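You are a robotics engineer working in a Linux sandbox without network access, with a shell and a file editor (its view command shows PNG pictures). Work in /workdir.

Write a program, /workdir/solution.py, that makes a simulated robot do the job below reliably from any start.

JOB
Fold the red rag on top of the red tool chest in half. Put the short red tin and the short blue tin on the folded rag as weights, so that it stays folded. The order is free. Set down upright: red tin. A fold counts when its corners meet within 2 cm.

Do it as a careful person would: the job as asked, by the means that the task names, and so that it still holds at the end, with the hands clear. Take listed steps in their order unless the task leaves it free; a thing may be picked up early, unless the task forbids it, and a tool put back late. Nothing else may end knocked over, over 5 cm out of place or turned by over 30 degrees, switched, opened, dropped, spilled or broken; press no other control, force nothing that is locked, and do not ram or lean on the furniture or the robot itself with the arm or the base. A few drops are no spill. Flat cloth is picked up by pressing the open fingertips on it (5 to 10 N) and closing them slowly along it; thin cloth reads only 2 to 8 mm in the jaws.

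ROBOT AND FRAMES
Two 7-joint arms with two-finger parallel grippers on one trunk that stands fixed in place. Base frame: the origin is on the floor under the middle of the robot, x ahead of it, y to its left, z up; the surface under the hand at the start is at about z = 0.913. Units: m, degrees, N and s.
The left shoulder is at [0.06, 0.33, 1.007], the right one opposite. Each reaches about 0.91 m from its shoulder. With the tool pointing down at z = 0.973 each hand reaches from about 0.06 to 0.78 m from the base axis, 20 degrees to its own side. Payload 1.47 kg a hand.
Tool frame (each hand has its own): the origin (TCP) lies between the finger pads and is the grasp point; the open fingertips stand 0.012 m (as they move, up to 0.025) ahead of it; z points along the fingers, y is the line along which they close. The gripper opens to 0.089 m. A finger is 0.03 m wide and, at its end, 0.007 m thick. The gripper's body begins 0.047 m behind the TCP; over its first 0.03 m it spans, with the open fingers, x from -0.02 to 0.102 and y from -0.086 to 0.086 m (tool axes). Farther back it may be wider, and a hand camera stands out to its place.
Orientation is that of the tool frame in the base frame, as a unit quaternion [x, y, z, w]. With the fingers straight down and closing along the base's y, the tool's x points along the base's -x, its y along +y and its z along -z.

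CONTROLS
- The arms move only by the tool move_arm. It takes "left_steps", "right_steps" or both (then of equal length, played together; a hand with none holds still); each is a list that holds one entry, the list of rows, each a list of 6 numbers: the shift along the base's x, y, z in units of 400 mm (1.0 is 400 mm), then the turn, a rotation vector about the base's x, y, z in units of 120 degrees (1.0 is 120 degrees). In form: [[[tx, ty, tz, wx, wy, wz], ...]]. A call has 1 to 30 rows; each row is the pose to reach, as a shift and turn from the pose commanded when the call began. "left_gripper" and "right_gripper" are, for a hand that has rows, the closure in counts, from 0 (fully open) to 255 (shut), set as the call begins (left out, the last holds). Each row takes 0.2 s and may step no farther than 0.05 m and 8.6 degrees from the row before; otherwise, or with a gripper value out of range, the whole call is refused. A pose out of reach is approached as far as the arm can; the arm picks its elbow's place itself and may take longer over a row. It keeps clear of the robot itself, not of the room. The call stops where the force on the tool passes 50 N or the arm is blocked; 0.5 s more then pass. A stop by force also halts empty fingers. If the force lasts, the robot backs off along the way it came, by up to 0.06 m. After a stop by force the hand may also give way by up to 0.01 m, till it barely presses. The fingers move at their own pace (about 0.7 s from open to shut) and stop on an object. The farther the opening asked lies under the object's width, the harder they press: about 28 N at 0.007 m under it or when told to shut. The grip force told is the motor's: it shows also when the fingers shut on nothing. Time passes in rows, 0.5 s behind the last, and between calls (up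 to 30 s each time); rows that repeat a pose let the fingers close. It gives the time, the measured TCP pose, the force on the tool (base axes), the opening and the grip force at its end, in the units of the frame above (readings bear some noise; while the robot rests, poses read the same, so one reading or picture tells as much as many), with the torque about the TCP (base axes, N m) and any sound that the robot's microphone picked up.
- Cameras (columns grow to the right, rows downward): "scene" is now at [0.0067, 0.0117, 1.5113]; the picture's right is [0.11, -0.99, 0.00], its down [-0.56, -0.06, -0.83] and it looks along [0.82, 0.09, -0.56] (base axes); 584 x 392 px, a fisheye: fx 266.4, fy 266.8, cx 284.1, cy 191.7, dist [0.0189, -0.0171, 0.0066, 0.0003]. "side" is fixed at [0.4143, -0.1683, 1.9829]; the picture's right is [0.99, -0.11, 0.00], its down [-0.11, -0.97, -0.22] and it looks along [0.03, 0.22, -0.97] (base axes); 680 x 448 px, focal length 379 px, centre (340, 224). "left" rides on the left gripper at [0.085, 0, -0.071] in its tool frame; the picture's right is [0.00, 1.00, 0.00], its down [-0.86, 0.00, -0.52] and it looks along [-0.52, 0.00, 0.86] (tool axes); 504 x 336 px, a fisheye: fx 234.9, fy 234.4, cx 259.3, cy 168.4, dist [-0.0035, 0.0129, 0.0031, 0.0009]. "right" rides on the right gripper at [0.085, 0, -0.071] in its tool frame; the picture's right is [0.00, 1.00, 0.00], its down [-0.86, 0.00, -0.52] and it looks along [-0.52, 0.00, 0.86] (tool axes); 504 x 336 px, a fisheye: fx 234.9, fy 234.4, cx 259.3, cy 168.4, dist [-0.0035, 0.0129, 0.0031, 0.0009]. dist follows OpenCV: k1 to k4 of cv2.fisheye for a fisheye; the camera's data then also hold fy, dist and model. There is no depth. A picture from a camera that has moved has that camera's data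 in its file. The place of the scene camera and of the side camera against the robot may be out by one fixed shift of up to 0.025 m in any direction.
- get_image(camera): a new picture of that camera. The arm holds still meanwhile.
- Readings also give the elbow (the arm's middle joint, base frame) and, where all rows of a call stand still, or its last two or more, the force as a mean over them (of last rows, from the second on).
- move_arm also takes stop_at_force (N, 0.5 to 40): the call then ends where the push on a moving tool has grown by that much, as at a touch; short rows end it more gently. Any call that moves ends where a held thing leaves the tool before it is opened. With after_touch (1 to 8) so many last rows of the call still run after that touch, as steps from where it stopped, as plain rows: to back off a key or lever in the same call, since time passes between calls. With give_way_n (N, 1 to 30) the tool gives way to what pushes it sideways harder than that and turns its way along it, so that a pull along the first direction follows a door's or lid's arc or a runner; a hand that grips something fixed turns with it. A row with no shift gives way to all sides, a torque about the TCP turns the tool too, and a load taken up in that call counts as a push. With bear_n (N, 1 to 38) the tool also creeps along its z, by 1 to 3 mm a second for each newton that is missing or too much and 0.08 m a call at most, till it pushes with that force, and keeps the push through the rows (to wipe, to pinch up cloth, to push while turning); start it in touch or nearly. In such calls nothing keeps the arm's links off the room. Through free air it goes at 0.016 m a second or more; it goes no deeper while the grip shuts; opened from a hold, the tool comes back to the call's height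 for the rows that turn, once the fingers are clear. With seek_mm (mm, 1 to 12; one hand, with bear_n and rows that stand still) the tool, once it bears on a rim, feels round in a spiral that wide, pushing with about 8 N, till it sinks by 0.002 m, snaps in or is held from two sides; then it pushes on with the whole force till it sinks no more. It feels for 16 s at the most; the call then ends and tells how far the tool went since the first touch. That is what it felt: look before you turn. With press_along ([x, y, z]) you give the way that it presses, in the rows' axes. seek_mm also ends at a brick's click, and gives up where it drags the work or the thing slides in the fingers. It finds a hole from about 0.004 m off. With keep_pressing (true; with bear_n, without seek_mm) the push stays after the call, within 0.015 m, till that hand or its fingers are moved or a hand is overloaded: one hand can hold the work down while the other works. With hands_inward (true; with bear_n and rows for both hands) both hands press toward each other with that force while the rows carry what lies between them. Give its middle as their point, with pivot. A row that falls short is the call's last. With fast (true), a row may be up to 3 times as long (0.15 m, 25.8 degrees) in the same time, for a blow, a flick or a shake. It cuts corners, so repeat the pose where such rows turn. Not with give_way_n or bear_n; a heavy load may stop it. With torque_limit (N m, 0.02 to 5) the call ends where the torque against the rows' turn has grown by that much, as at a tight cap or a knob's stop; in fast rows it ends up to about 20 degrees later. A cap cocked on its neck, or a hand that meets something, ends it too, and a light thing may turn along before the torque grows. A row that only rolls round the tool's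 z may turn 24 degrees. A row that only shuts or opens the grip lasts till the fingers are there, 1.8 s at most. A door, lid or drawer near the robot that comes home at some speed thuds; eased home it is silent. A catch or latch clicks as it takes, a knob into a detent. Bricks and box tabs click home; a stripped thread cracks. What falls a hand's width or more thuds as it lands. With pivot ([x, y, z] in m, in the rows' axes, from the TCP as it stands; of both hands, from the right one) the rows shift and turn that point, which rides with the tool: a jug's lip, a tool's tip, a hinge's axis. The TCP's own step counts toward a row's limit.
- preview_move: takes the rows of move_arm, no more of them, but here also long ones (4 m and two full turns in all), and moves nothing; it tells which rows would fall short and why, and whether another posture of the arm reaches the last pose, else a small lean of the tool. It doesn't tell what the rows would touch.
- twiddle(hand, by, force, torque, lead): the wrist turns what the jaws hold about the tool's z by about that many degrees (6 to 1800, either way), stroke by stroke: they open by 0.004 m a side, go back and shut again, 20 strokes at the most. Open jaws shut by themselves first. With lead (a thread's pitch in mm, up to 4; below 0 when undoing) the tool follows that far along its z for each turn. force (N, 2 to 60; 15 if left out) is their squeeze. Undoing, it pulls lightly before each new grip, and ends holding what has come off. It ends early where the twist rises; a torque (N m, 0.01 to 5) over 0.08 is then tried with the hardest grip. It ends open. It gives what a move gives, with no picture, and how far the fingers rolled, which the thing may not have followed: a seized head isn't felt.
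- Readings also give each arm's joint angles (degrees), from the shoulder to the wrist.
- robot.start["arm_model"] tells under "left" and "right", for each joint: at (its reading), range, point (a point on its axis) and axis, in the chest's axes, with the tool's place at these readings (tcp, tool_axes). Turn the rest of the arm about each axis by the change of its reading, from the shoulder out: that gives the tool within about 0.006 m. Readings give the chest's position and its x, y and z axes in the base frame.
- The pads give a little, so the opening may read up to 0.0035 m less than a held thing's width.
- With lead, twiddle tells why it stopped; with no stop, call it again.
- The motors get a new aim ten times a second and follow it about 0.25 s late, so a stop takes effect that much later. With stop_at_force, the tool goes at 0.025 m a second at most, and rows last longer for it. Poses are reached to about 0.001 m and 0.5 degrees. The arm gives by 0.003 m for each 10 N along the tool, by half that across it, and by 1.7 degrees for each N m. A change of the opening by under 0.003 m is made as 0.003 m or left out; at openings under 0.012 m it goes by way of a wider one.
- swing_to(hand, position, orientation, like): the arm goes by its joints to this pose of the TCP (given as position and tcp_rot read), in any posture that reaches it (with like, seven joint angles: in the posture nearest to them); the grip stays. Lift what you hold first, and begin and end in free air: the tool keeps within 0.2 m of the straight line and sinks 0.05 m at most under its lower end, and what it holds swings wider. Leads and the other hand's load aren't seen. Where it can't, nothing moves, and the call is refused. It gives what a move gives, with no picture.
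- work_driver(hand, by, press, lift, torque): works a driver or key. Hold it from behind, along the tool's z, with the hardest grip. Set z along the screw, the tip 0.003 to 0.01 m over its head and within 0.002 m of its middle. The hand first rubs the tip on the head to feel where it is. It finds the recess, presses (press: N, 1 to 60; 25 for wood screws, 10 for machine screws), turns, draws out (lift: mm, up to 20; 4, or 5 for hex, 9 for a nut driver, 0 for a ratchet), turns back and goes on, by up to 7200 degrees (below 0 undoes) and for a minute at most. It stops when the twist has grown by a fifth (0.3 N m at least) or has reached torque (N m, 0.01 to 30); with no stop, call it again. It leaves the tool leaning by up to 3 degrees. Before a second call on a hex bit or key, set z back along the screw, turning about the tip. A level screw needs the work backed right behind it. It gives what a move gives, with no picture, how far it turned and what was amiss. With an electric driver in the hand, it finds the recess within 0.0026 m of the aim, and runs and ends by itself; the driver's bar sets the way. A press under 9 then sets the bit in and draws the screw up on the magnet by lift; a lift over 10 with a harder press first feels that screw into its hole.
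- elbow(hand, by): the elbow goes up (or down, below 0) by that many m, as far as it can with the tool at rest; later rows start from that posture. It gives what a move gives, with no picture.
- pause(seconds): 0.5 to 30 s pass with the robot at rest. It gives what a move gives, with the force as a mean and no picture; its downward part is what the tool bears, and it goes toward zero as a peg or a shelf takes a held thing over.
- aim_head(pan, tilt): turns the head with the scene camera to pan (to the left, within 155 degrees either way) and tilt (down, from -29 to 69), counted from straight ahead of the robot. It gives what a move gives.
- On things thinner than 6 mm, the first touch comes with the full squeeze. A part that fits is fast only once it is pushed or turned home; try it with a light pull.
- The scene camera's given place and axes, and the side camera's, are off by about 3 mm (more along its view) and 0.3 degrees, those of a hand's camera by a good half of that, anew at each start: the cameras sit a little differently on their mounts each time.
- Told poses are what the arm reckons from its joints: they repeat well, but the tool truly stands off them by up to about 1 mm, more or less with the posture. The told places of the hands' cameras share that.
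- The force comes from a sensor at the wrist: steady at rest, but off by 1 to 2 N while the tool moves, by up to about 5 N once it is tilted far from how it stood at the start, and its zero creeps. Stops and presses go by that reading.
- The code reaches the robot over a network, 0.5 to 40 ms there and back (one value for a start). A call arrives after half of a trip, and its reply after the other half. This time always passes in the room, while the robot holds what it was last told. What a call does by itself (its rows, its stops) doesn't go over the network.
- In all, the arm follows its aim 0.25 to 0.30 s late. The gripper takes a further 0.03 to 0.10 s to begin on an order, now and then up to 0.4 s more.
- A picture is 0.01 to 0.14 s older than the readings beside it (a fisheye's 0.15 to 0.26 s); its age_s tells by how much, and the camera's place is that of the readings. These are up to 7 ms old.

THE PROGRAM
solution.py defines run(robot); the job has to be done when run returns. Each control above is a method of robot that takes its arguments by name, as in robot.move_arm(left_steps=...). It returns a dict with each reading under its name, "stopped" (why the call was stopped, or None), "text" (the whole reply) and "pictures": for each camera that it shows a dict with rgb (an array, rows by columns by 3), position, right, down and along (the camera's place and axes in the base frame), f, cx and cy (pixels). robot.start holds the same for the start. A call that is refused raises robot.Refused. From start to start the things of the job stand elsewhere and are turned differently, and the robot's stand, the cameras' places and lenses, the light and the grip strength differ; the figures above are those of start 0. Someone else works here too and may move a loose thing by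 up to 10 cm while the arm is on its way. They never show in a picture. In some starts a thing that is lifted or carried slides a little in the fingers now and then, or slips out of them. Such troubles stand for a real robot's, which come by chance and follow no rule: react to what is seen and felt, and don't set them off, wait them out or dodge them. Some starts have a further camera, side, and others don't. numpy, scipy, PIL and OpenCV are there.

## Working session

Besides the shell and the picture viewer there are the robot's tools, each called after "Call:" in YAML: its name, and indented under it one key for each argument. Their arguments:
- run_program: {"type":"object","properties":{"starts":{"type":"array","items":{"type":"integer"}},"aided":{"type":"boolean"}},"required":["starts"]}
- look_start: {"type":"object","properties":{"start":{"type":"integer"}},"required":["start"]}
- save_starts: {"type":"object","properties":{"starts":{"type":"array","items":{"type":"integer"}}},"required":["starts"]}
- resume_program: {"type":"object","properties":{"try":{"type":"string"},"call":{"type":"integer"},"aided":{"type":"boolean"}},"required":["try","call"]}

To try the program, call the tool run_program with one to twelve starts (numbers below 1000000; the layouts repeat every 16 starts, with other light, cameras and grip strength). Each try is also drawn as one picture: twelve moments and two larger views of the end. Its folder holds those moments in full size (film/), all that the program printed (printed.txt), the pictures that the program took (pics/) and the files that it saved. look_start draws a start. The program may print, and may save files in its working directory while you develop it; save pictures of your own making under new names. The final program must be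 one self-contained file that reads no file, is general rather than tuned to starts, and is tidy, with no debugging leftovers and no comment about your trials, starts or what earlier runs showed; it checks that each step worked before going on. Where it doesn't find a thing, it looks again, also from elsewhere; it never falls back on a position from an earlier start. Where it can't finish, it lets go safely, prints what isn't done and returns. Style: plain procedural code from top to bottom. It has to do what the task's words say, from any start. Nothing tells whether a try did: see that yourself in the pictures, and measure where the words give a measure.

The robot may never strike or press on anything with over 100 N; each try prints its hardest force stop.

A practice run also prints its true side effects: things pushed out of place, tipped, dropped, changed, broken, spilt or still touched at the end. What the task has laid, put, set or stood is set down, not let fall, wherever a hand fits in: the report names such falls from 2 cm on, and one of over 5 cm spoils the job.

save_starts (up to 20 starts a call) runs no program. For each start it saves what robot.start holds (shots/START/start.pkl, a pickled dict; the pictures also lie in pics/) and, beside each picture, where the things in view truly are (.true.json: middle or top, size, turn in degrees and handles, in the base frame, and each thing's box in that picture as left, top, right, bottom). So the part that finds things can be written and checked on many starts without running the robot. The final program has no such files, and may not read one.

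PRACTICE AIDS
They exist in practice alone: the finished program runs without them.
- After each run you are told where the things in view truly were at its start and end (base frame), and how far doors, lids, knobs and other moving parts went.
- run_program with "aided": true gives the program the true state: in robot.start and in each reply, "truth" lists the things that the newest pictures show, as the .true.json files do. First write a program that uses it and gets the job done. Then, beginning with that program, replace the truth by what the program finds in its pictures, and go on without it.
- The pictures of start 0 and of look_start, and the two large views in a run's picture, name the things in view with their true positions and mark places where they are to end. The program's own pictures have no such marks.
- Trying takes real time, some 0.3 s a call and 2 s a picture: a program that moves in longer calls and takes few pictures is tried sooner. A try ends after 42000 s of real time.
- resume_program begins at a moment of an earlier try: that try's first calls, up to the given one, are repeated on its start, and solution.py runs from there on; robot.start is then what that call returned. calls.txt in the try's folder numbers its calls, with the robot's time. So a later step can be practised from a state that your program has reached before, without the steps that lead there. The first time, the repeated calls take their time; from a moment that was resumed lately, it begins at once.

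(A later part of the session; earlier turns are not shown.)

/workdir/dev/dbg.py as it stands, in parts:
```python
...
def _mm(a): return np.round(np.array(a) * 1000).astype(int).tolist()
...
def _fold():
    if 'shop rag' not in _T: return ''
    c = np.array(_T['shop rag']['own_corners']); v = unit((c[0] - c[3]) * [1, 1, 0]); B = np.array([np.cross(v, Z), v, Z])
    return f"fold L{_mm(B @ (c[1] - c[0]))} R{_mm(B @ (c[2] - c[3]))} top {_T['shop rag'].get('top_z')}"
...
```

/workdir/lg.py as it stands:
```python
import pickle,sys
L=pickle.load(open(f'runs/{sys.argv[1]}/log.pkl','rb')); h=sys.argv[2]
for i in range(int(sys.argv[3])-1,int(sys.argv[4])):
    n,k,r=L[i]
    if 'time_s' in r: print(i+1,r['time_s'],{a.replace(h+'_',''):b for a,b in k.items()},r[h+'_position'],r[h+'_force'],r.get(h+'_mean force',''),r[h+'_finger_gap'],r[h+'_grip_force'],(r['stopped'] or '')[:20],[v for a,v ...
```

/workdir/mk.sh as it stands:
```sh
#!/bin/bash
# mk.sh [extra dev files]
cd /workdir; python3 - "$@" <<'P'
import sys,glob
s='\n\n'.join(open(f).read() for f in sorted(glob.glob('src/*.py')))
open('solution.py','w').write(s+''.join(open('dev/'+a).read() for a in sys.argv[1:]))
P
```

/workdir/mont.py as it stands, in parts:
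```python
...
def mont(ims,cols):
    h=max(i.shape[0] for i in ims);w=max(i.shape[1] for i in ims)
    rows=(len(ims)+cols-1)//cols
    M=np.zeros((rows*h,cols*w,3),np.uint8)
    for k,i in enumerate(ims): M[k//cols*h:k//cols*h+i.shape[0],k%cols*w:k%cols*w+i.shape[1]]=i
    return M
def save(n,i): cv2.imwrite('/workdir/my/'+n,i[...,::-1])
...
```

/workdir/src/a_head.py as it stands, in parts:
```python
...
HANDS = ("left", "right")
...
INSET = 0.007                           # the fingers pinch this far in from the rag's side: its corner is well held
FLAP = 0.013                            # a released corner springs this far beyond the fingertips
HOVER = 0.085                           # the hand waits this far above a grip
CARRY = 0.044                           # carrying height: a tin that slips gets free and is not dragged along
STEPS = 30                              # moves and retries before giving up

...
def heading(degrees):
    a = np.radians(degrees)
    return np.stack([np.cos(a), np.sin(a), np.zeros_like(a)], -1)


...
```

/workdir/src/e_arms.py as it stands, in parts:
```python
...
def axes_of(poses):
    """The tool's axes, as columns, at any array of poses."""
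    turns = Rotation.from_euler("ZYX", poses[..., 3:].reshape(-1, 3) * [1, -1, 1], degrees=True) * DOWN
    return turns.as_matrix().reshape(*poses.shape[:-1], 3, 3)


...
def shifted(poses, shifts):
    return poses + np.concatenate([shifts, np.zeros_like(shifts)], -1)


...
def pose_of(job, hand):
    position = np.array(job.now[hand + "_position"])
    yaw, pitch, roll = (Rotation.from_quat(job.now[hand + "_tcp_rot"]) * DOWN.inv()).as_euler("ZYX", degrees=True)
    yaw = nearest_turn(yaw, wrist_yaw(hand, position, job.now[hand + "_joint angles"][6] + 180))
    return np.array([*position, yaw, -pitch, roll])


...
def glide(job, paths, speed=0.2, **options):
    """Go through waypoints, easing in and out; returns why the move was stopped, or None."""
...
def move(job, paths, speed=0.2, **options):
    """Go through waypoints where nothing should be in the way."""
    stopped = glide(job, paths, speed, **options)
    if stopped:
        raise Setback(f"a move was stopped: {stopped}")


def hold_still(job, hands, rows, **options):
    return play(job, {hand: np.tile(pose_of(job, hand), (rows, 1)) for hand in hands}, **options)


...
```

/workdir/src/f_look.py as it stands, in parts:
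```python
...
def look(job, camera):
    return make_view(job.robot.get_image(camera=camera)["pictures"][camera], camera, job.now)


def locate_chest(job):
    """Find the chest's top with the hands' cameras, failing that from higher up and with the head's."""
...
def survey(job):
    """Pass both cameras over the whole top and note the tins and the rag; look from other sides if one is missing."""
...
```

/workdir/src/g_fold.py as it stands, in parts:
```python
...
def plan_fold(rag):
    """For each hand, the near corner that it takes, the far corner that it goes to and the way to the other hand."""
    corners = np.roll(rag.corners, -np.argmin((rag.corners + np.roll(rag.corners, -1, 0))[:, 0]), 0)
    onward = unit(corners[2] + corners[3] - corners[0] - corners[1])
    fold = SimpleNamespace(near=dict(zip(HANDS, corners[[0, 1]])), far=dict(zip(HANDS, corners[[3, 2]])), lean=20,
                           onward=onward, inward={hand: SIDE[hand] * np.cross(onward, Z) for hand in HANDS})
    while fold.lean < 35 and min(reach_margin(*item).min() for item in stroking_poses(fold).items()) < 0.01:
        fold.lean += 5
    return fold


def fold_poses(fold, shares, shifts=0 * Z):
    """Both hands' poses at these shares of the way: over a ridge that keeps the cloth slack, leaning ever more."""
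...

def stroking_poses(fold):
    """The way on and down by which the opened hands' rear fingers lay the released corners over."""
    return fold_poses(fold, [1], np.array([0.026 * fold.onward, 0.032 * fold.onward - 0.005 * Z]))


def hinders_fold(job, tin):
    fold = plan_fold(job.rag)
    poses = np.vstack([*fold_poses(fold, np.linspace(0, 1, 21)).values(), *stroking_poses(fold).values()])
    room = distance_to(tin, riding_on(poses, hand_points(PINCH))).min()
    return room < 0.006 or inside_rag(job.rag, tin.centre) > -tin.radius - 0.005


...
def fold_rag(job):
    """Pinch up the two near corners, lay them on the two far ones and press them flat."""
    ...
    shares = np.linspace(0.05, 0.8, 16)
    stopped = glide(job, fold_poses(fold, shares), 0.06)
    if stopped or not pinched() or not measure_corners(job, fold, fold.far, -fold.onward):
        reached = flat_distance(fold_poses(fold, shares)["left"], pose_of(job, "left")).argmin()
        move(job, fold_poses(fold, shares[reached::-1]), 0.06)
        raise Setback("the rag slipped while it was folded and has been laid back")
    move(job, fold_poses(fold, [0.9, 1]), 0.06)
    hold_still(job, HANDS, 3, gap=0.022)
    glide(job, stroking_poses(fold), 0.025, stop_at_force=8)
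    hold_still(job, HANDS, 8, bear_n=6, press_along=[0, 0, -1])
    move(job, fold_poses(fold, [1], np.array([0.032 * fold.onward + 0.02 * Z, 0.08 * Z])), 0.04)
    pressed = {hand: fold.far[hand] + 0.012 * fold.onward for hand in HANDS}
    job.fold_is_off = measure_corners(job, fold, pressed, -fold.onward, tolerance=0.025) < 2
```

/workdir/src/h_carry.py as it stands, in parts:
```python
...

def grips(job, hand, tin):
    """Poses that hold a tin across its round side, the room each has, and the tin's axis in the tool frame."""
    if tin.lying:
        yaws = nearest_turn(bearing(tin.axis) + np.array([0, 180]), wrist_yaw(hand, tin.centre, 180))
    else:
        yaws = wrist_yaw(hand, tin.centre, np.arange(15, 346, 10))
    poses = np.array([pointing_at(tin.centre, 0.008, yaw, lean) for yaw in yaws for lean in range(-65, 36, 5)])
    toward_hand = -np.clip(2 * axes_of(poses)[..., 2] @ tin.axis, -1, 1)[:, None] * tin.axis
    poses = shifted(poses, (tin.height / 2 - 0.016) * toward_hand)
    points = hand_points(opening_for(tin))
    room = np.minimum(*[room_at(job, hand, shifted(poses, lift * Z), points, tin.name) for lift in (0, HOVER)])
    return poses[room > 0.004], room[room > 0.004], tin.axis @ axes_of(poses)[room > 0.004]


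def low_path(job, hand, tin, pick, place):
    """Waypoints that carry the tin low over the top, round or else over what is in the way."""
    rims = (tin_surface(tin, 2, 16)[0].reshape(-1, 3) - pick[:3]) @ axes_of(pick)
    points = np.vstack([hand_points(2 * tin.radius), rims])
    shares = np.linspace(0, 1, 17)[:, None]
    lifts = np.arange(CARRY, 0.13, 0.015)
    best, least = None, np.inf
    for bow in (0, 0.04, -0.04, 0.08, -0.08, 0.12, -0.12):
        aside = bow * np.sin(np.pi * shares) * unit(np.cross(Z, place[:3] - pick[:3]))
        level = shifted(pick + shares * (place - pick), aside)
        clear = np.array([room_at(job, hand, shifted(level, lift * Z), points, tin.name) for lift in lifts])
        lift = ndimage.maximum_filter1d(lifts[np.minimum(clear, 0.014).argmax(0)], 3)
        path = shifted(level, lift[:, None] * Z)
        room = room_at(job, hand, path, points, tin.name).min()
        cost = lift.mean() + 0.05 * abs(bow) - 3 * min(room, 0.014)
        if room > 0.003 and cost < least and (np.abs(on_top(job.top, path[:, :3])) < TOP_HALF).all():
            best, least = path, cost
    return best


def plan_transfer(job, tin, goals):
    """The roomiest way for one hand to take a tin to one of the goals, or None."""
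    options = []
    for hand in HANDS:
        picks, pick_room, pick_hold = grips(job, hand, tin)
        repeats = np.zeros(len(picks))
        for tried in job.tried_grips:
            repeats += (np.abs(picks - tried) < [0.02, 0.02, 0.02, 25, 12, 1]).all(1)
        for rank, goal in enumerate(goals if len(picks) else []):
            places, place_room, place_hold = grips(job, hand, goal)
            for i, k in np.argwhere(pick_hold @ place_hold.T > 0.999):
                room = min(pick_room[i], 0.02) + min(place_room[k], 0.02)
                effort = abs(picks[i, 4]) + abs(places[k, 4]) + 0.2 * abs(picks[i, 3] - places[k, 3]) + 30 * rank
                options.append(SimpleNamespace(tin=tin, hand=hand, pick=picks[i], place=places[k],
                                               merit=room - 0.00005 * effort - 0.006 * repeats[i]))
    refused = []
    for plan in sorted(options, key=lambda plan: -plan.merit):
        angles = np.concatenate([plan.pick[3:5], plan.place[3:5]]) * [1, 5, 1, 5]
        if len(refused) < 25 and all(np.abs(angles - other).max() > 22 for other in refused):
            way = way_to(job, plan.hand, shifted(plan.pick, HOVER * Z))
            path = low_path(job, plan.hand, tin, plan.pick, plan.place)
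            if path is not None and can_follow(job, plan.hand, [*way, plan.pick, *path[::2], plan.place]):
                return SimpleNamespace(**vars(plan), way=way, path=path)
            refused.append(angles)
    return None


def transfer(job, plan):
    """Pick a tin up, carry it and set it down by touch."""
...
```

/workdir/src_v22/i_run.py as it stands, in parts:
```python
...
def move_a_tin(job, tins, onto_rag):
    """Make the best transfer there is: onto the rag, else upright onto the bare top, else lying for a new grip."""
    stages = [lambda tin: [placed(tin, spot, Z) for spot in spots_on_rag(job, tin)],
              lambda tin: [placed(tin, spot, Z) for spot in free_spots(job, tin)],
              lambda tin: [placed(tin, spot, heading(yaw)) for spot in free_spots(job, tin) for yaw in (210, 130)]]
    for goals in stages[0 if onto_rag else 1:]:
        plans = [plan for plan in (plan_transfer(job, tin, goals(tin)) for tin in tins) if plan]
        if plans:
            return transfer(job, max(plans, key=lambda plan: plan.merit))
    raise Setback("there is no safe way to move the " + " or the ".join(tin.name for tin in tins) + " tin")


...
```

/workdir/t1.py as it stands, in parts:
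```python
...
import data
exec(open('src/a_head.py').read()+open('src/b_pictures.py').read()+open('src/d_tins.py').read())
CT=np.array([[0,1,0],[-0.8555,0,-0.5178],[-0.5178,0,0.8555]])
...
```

```bash
cd /workdir && python3 - <<'E'
def sub(f,a,b):
    s=open(f).read(); assert s.count(a)==1,(f,a); open(f,'w').write(s.replace(a,b))
f='src/h_carry.py'
sub(f,'def grips(job, hand, tin):','def grips(job, hand, tin, margin):')
sub(f,'    return poses[room > 0.004], room[room > 0.004], tin.axis @ axes_of(poses)[room > 0.004]','    return poses[room > margin], room[room > margin], tin.axis @ axes_of(poses)[room > margin]')
sub(f,'def low_path(job, hand, tin, pick, place):','def low_path(job, hand, tin, pick, place, margin):')
sub(f,'if room > 0.003 and','if room > margin - 0.001 and')
sub(f,'def plan_transfer(job, tin, goals):','def plan_transfer(job, tin, goals, margin):')
sub(f,'"""The roomiest way for one hand to take a tin to one of the goals, or None."""','"""The roomiest way for one hand to take a tin to one of the goals; None if none has this margin of room."""')
sub(f,'= grips(job, hand, tin)','= grips(job, hand, tin, margin)')
sub(f,'= grips(job, hand, goal)','= grips(job, hand, goal, margin)')
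sub(f,'tin, plan.pick, plan.place)','tin, plan.pick, plan.place, margin)')
sub('src/i_run.py','''    for goals in stages[0 if onto_rag else 1:]:
        plans = [plan for plan in (plan_transfer(job, tin, goals(tin)) for tin in tins) if plan]
        if plans:
            return transfer(job, max(plans, key=lambda plan: plan.merit))
''','''    for margin in MARGINS:
        for goals in stages[0 if onto_rag else 1:]:
            plans = [plan for plan in (plan_transfer(job, tin, goals(tin), margin) for tin in tins) if plan]
            if plans:
                return transfer(job, max(plans, key=lambda plan: plan.merit))
''')
sub('src/a_head.py','STEPS = 30 ',"MARGINS = (0.004, -0.002)               # room asked beyond the hand's generous outline: usually, and in a tight spot\nSTEPS = 30 ")
from mont import *
import glob
ims=[]
for r in ('025_start1008','026_start1035','026_start1024'):
    a=[f for f in sorted(glob.glob(f'runs/{r}/pics/*.png')) if '/000_' not in f]
    print(r,[f.split('/')[-1][:-4] for f in a[10:16]])
    for k in (10,12,13,14):
        ims.append(cv2.resize(cv2.imread(a[k])[...,::-1][60:300,130:390],None,fx=1.4,fy=1.4,interpolation=cv2.INTER_CUBIC))
save('curl.png',mont(ims,4))
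E
sed -n 16,34p runs/026_start1035/calls.txt | tr '\n' '|'; echo; sed -n 16,34p runs/026_start1024/calls.txt | tr '\n' '|'
```

```text
025_start1008 ['021_left', '022_right', '029_left', '030_right', '038_left', '039_right']
026_start1035 ['023_left', '024_right', '032_left', '033_right', '041_left', '042_right']
026_start1024 ['021_left', '022_right', '029_left', '030_right', '038_left', '039_right']
16 15.7 s get_image|17 23.4 s move_arm|18 25.0 s swing_to|19 28.4 s move_arm|20 28.4 s get_image|21 28.5 s get_image|22 32.7 s move_arm|23 34.9 s move_arm|24 37.4 s move_arm|25 43.6 s move_arm|26 43.6 s get_image|27 43.6 s get_image|28 46.5 s move_arm|29 47.8 s move_arm|30 50.6 s move_arm|31 52.7 s move_arm|32 56.9 s move_arm|33 56.9 s get_image|34 57.0 s get_image|
16 23.3 s move_arm|17 26.6 s move_arm|18 26.7 s get_image|19 26.7 s get_image|20 30.9 s move_arm|21 33.1 s move_arm|22 35.7 s move_arm|23 41.9 s move_arm|24 41.9 s get_image|25 42.0 s get_image|26 44.9 s move_arm|27 46.2 s move_arm|28 49.0 s move_arm|29 51.2 s move_arm|30 55.2 s move_arm|31 55.2 s get_image|32 55.3 s get_image|33 59.3 s move_arm|34 63.2 s move_arm|
```

View /workdir/my/curl.png

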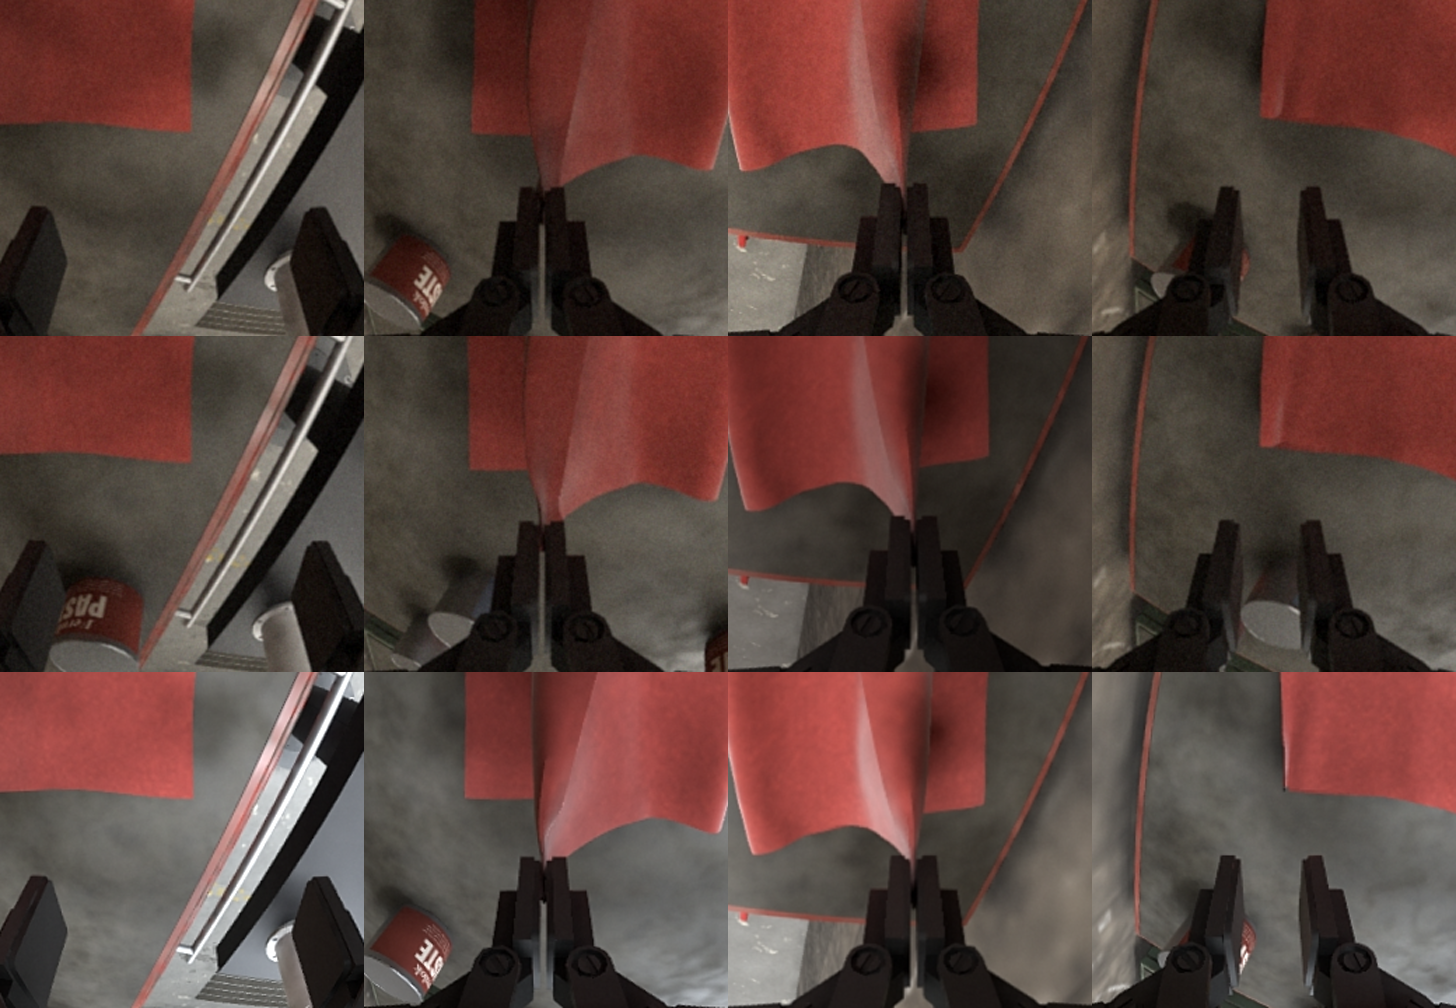

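```bash
cd /workdir && cat > dev/e10.py <<'E'

def _run(robot):
    job = SimpleNamespace(robot=robot, now=dict(robot.start))
    P = {h: pose_of(job, h) for h in HANDS}; on = heading(P['left'][3] - 90)
    glide(job, {h: shifted(P[h], np.array([0.009 * Z, 0.009 * Z + 0.011 * on])) for h in HANDS}, 0.025)
    hold_still(job, HANDS, 8, bear_n=6, press_along=[0, 0, -1])
    print([_mm(pose_of(job, h)[:3] - P[h][:3]) for h in HANDS])
    move(job, {h: shifted(P[h], np.array([0.03 * Z + 0.011 * on, 0.09 * Z - 0.03 * on])) for h in HANDS}, 0.04)
    hold_still(job, HANDS, 20)
    look(job, 'left'); print(_fold())
E
./mk.sh dbg.py e10.py
```

```text
(no output)
```

Call:
resume_program:
  try: "026_start1035"
  call: 31
  aided: true

```text
start 1035: the program ran to its end; ended at 66 s after 5 calls; force stops 0; side effects: none; picture: runs/027_start1035/film.png
truly, at the start (base frame, m): shop rag middle [0.569, -0.101, 0.914], its own corners [[0.665, 0.099, 0.914], [0.38, -0.002, 0.914], [0.476, -0.291, 0.914], [0.761, -0.19, 0.914]], 100% lying open; mechanic's chest top top [0.57, 0.05, 0.913], turned -90.0 degrees; paste tin middle [0.403, 0.15, 0.948], turned 51.0 degrees; tips tin middle [0.62, 0.218, 0.938], turned -111.0 degrees; mechanic chest wrenches drawer middle [0.496, 0.05, 0.836], slid to 0.0 (shut 0.0, open 0.344)
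truly, at the end (base frame, m): shop rag middle [0.659, -0.061, 0.915], its own corners [[0.683, 0.11, 0.914], [0.695, 0.106, 0.922], [0.773, -0.183, 0.921], [0.761, -0.184, 0.914]], 54% lying open; mechanic's chest top top [0.57, 0.05, 0.913], turned -90.0 degrees; paste tin middle [0.403, 0.15, 0.948], turned 51.0 degrees; tips tin middle [0.62, 0.218, 0.938], turned -111.0 degrees; mechanic chest wrenches drawer middle [0.496, 0.05, 0.836], slid to 0.0 (shut 0.0, open 0.344); wax tin middle [0.661, 0.33, 0.943], turned 180.0 degrees; mechanic chest sockets drawer middle [0.496, 0.05, 0.761], slid to 0.0 (shut 0.0, open 0.344); mechanic chest drills drawer middle [0.496, 0.05, 0.686], slid to 0.0 (shut 0.0, open 0.344); tee hex key middle [0.76, -0.24, 1.395], turned -90.0 degrees; tee hex key middle [0.76, -0.075, 1.398], turned -90.0 degrees; tee hex key middle [0.76, 0.09, 1.401], turned -90.0 degrees; mechanic chest files drawer middle [0.496, 0.05, 0.611], slid to 0.0 (shut 0.0, open 0.344)
truly, parts that move: mechanic chest wrenches drawer slides from 0 (shut) to 344 (open) mm: 0 at the start, 0 to 0 on the way, 0 at the end; mechanic chest sockets drawer slides from 0 (shut) to 344 (open) mm: 0 at the start, 0 to 0 on the way, 0 at the end; mechanic chest drills drawer slides from 0 (shut) to 344 (open) mm: 0 at the start, 0 to 0 on the way, 0 at the end; mechanic chest files drawer slides from 0 (shut) to 344 (open) mm: 0 at the start, 0 to 0 on the way, 0 at the end; tip five drawer slides from 0 (shut) to 144 (open) mm: 0 at the start, 0 to 0 on the way, 0 at the end; mechanic chest clamps drawer slides from 0 (shut) to 344 (open) mm: 0 at the start, 0 to 0 on the way, 0 at the end
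[[10, 4, -1], [11, 3, -3]]
fold L[11, -7, 8] R[12, -2, 7] top 0.926
```

Call:
resume_program:
  try: "025_start1008"
  call: 29
  aided: true

```text
start 1008: the program ran to its end; ended at 65 s after 5 calls; force stops 0; side effects: none; picture: runs/028_start1008/film.png
truly, at the start (base frame, m): shop rag middle [0.569, -0.051, 0.914], its own corners [[0.665, 0.149, 0.914], [0.38, 0.048, 0.914], [0.476, -0.241, 0.914], [0.761, -0.14, 0.914]], 100% lying open; mechanic's chest top top [0.57, 0.1, 0.913], turned -90.0 degrees; paste tin middle [0.683, 0.319, 0.948], turned -74.0 degrees; tips tin middle [0.418, 0.42, 0.938], turned 65.0 degrees; wax tin middle [0.53, 0.411, 0.943], turned 180.0 degrees; mechanic chest wrenches drawer middle [0.496, 0.1, 0.836], slid to 0.0 (shut 0.0, open 0.344)
truly, at the end (base frame, m): shop rag middle [0.665, -0.009, 0.915], its own corners [[0.686, 0.163, 0.914], [0.696, 0.158, 0.92], [0.771, -0.13, 0.923], [0.769, -0.129, 0.914]], 54% lying open; mechanic's chest top top [0.57, 0.1, 0.913], turned -90.0 degrees; paste tin middle [0.683, 0.319, 0.948], turned -74.0 degrees; tips tin middle [0.418, 0.42, 0.938], turned 65.0 degrees; mechanic chest wrenches drawer middle [0.496, 0.1, 0.836], slid to 0.0 (shut 0.0, open 0.344); mechanic chest sockets drawer middle [0.496, 0.1, 0.761], slid to 0.0 (shut 0.0, open 0.344); wax tin middle [0.53, 0.411, 0.943], turned 180.0 degrees; mechanic chest drills drawer middle [0.496, 0.1, 0.686], slid to 0.0 (shut 0.0, open 0.344); tee hex key middle [0.76, -0.19, 1.395], turned -90.0 degrees; tee hex key middle [0.76, -0.025, 1.398], turned -90.0 degrees; tee hex key middle [0.76, 0.14, 1.401], turned -90.0 degrees; mechanic chest files drawer middle [0.496, 0.1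, 0.611], slid to 0.0 (shut 0.0, open 0.344)
truly, parts that move: mechanic chest wrenches drawer slides from 0 (shut) to 344 (open) mm: 0 at the start, 0 to 0 on the way, 0 at the end; tip twelve drawer slides from 0 (shut) to 144 (open) mm: 0 at the start, 0 to 0 on the way, 0 at the end; tip five drawer slides from 0 (shut) to 144 (open) mm: 0 at the start, 0 to 0 on the way, 0 at the end; mechanic chest sockets drawer slides from 0 (shut) to 344 (open) mm: 0 at the start, 0 to 0 on the way, 0 at the end; mechanic chest drills drawer slides from 0 (shut) to 344 (open) mm: 0 at the start, 0 to 0 on the way, 0 at the end; mechanic chest files drawer slides from 0 (shut) to 344 (open) mm: 0 at the start, 0 to 0 on the way, 0 at the end; mechanic chest clamps drawer slides from 0 (shut) to 344 (open) mm: 0 at the start, 0 to 0 on the way, 0 at the end
[[10, 4, -1], [11, 3, -2]]
fold L[8, -8, 6] R[2, -2, 9] top 0.926
```

Call:
resume_program:
  try: "026_start1024"
  call: 29
  aided: true

```text
start 1024: the program ran to its end; ended at 65 s after 5 calls; force stops 0; side effects: none; picture: runs/029_start1024/film.png
truly, at the start (base frame, m): shop rag middle [0.569, -0.051, 0.914], its own corners [[0.665, 0.149, 0.914], [0.38, 0.048, 0.914], [0.476, -0.241, 0.914], [0.761, -0.14, 0.914]], 100% lying open; mechanic's chest top top [0.57, 0.1, 0.913], turned -90.0 degrees; paste tin middle [0.683, 0.319, 0.948], turned -74.0 degrees; tips tin middle [0.418, 0.42, 0.938], turned 65.0 degrees; wax tin middle [0.53, 0.411, 0.943], turned 180.0 degrees; mechanic chest wrenches drawer middle [0.496, 0.1, 0.836], slid to 0.0 (shut 0.0, open 0.344); mechanic chest sockets drawer middle [0.496, 0.1, 0.761], slid to 0.0 (shut 0.0, open 0.344)
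truly, at the end (base frame, m): shop rag middle [0.66, -0.017, 0.915], its own corners [[0.677, 0.154, 0.914], [0.686, 0.151, 0.923], [0.766, -0.134, 0.922], [0.765, -0.137, 0.914]], 54% lying open; mechanic's chest top top [0.57, 0.1, 0.913], turned -90.0 degrees; paste tin middle [0.683, 0.319, 0.948], turned -74.0 degrees; tips tin middle [0.418, 0.42, 0.938], turned 65.0 degrees; mechanic chest wrenches drawer middle [0.496, 0.1, 0.836], slid to 0.0 (shut 0.0, open 0.344); mechanic chest sockets drawer middle [0.496, 0.1, 0.761], slid to 0.0 (shut 0.0, open 0.344); wax tin middle [0.53, 0.411, 0.943], turned 180.0 degrees; mechanic chest drills drawer middle [0.496, 0.1, 0.686], slid to 0.0 (shut 0.0, open 0.344); tee hex key middle [0.76, -0.19, 1.395], turned -90.0 degrees; tee hex key middle [0.76, -0.025, 1.398], turned -90.0 degrees; tee hex key middle [0.76, 0.14, 1.401], turned -90.0 degrees; mechanic chest files drawer middle [0.496, 0.1, 0.611], slid to 0.0 (shut 0.0, open 0.344)
truly, parts that move: mechanic chest wrenches drawer slides from 0 (shut) to 344 (open) mm: 0 at the start, 0 to 0 on the way, 0 at the end; mechanic chest sockets drawer slides from 0 (shut) to 344 (open) mm: 0 at the start, 0 to 0 on the way, 0 at the end; tip twelve drawer slides from 0 (shut) to 144 (open) mm: 0 at the start, 0 to 0 on the way, 0 at the end; tip twenty drawer slides from 0 (shut) to 144 (open) mm: 0 at the start, 0 to 0 on the way, 0 at the end; tip five drawer slides from 0 (shut) to 144 (open) mm: 0 at the start, 0 to 0 on the way, 0 at the end; mechanic chest drills drawer slides from 0 (shut) to 344 (open) mm: 0 at the start, 0 to 0 on the way, 0 at the end; mechanic chest files drawer slides from 0 (shut) to 344 (open) mm: 0 at the start, 0 to 0 on the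 way, 0 at the end; mechanic chest clamps drawer slides from 0 (shut) to 344 (open) mm: 0 at the start, 0 to 0 on the way, 0 at the end
[[11, 4, -2], [11, 3, -1]]
fold L[8, -5, 9] R[2, 3, 8] top 0.927
```

```bash
cd /workdir && cp -r src src_v29 && python3 - <<'E'
def sub(f,a,b):
    s=open(f).read(); assert s.count(a)==1,(f,a); open(f,'w').write(s.replace(a,b))
f='src/g_fold.py'
sub(f,'''def stroking_poses(fold):
    """The way on and down by which the opened hands' rear fingers lay the released corners over."""
    return fold_poses(fold, [1], np.array([0.026 * fold.onward, 0.032 * fold.onward - 0.005 * Z]))
''','''def stroking_poses(fold, stroke):
    """Both hands' poses at offsets (onward, up) from where they let the corners go."""
    return fold_poses(fold, [1], np.reshape(stroke, (-1, 2)) @ [fold.onward, Z])
''')
sub(f,'for item in stroking_poses(fold).items()','for item in stroking_poses(fold, STROKES).items()')
sub(f,'*stroking_poses(fold).values()','*stroking_poses(fold, STROKES).values()')
sub(f,'''    glide(job, stroking_poses(fold), 0.025, stop_at_force=8)
    hold_still(job, HANDS, 8, bear_n=6, press_along=[0, 0, -1])
    move(job, fold_poses(fold, [1], np.array([0.032 * fold.onward + 0.02 * Z, 0.08 * Z])), 0.04)
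''','''    for stroke in STROKES:
        glide(job, stroking_poses(fold, stroke), 0.025, stop_at_force=12)
        hold_still(job, HANDS, 8, bear_n=6, press_along=[0, 0, -1])
    move(job, stroking_poses(fold, [(0.042, 0.02), (0.005, 0.08)]), 0.04)
''')
sub('src/a_head.py','''FLAP = 0.013                            # a released corner springs this far beyond the fingertips
''','''FLAP = 0.018                            # a released corner comes to lie this far beyond the fingertips
STROKES = (((0.026, 0), (0.032, -0.005)),           # ways (onward, up) by which the opened hands' rear fingers lay
           ((0.032, -0.004), (0.042, -0.004)))      # the released corners over; each ends in a press
''')
E
cat > dev/e11.py <<'E'

def _run(robot):
    job = SimpleNamespace(robot=robot, now=dict(robot.start), top=None)
    locate_chest(job); survey(job); fold_rag(job); a = _fold()
    hold_still(job, HANDS, 30)
    look(job, 'left'); print(_fold(), job.fold_is_off)
E
./mk.sh dbg.py e11.py; python3 lg.py 024_start311 left 66 73;  python3 lg.py 024_start311 right 66 73
```

```text
66 98.6 {} [0.594, 0.0634, 1.011] [0.2, 0.1, 0.1]  0.002 28.2  []
69 101.6 {} [0.6467, 0.0804, 0.9589] [-0.1, 0.1, -0.1]  0.002 27.8  []
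70 103.0 {'gripper': 192, 'right_gripper': 192} [0.6467, 0.0804, 0.9589] [-0.1, 0.3, 0.1] [-0.17, 0.27, -0.01] 0.022 0.0  []
71 105.8 {'stop_at_force': 8} [0.677, 0.0911, 0.9535] [-0.2, 0.4, -0.2]  0.022 0.1  []
72 108.0 {'bear_n': 6, 'press_along': [0, 0, -1]} [0.6774, 0.0904, 0.9427] [-0.9, 0.2, 4.1] [-0.38, 0.34, 2.38] 0.0223 0.1  []
73 112.0 {} [0.6462, 0.0807, 1.0348] [0.0, 0.5, -0.4]  0.022 0.1  []
66 98.6 {} [0.6825, -0.2103, 1.0107] [-0.6, -0.2, -0.1]  0.002 28.0  []
69 101.6 {} [0.7288, -0.1954, 0.9578] [-0.4, -0.3, -0.2]  0.002 28.0  []
70 103.0 {'left_gripper': 192, 'gripper': 192} [0.7287, -0.1954, 0.9578] [-0.3, -0.6, -0.2] [-0.38, -0.51, -0.22] 0.022 0.1  []
71 105.8 {'stop_at_force': 8} [0.759, -0.184, 0.9537] [-0.6, -0.5, 0.3]  0.022 0.0  []
72 108.0 {'bear_n': 6, 'press_along': [0, 0, -1]} [0.7595, -0.1838, 0.943] [-1.1, -0.8, 4.6] [-0.65, -0.43, 2.33] 0.022 0.1  []
73 112.0 {} [0.7286, -0.1954, 1.0333] [-0.4, -0.5, 0.0]  0.022 0.0  []
```

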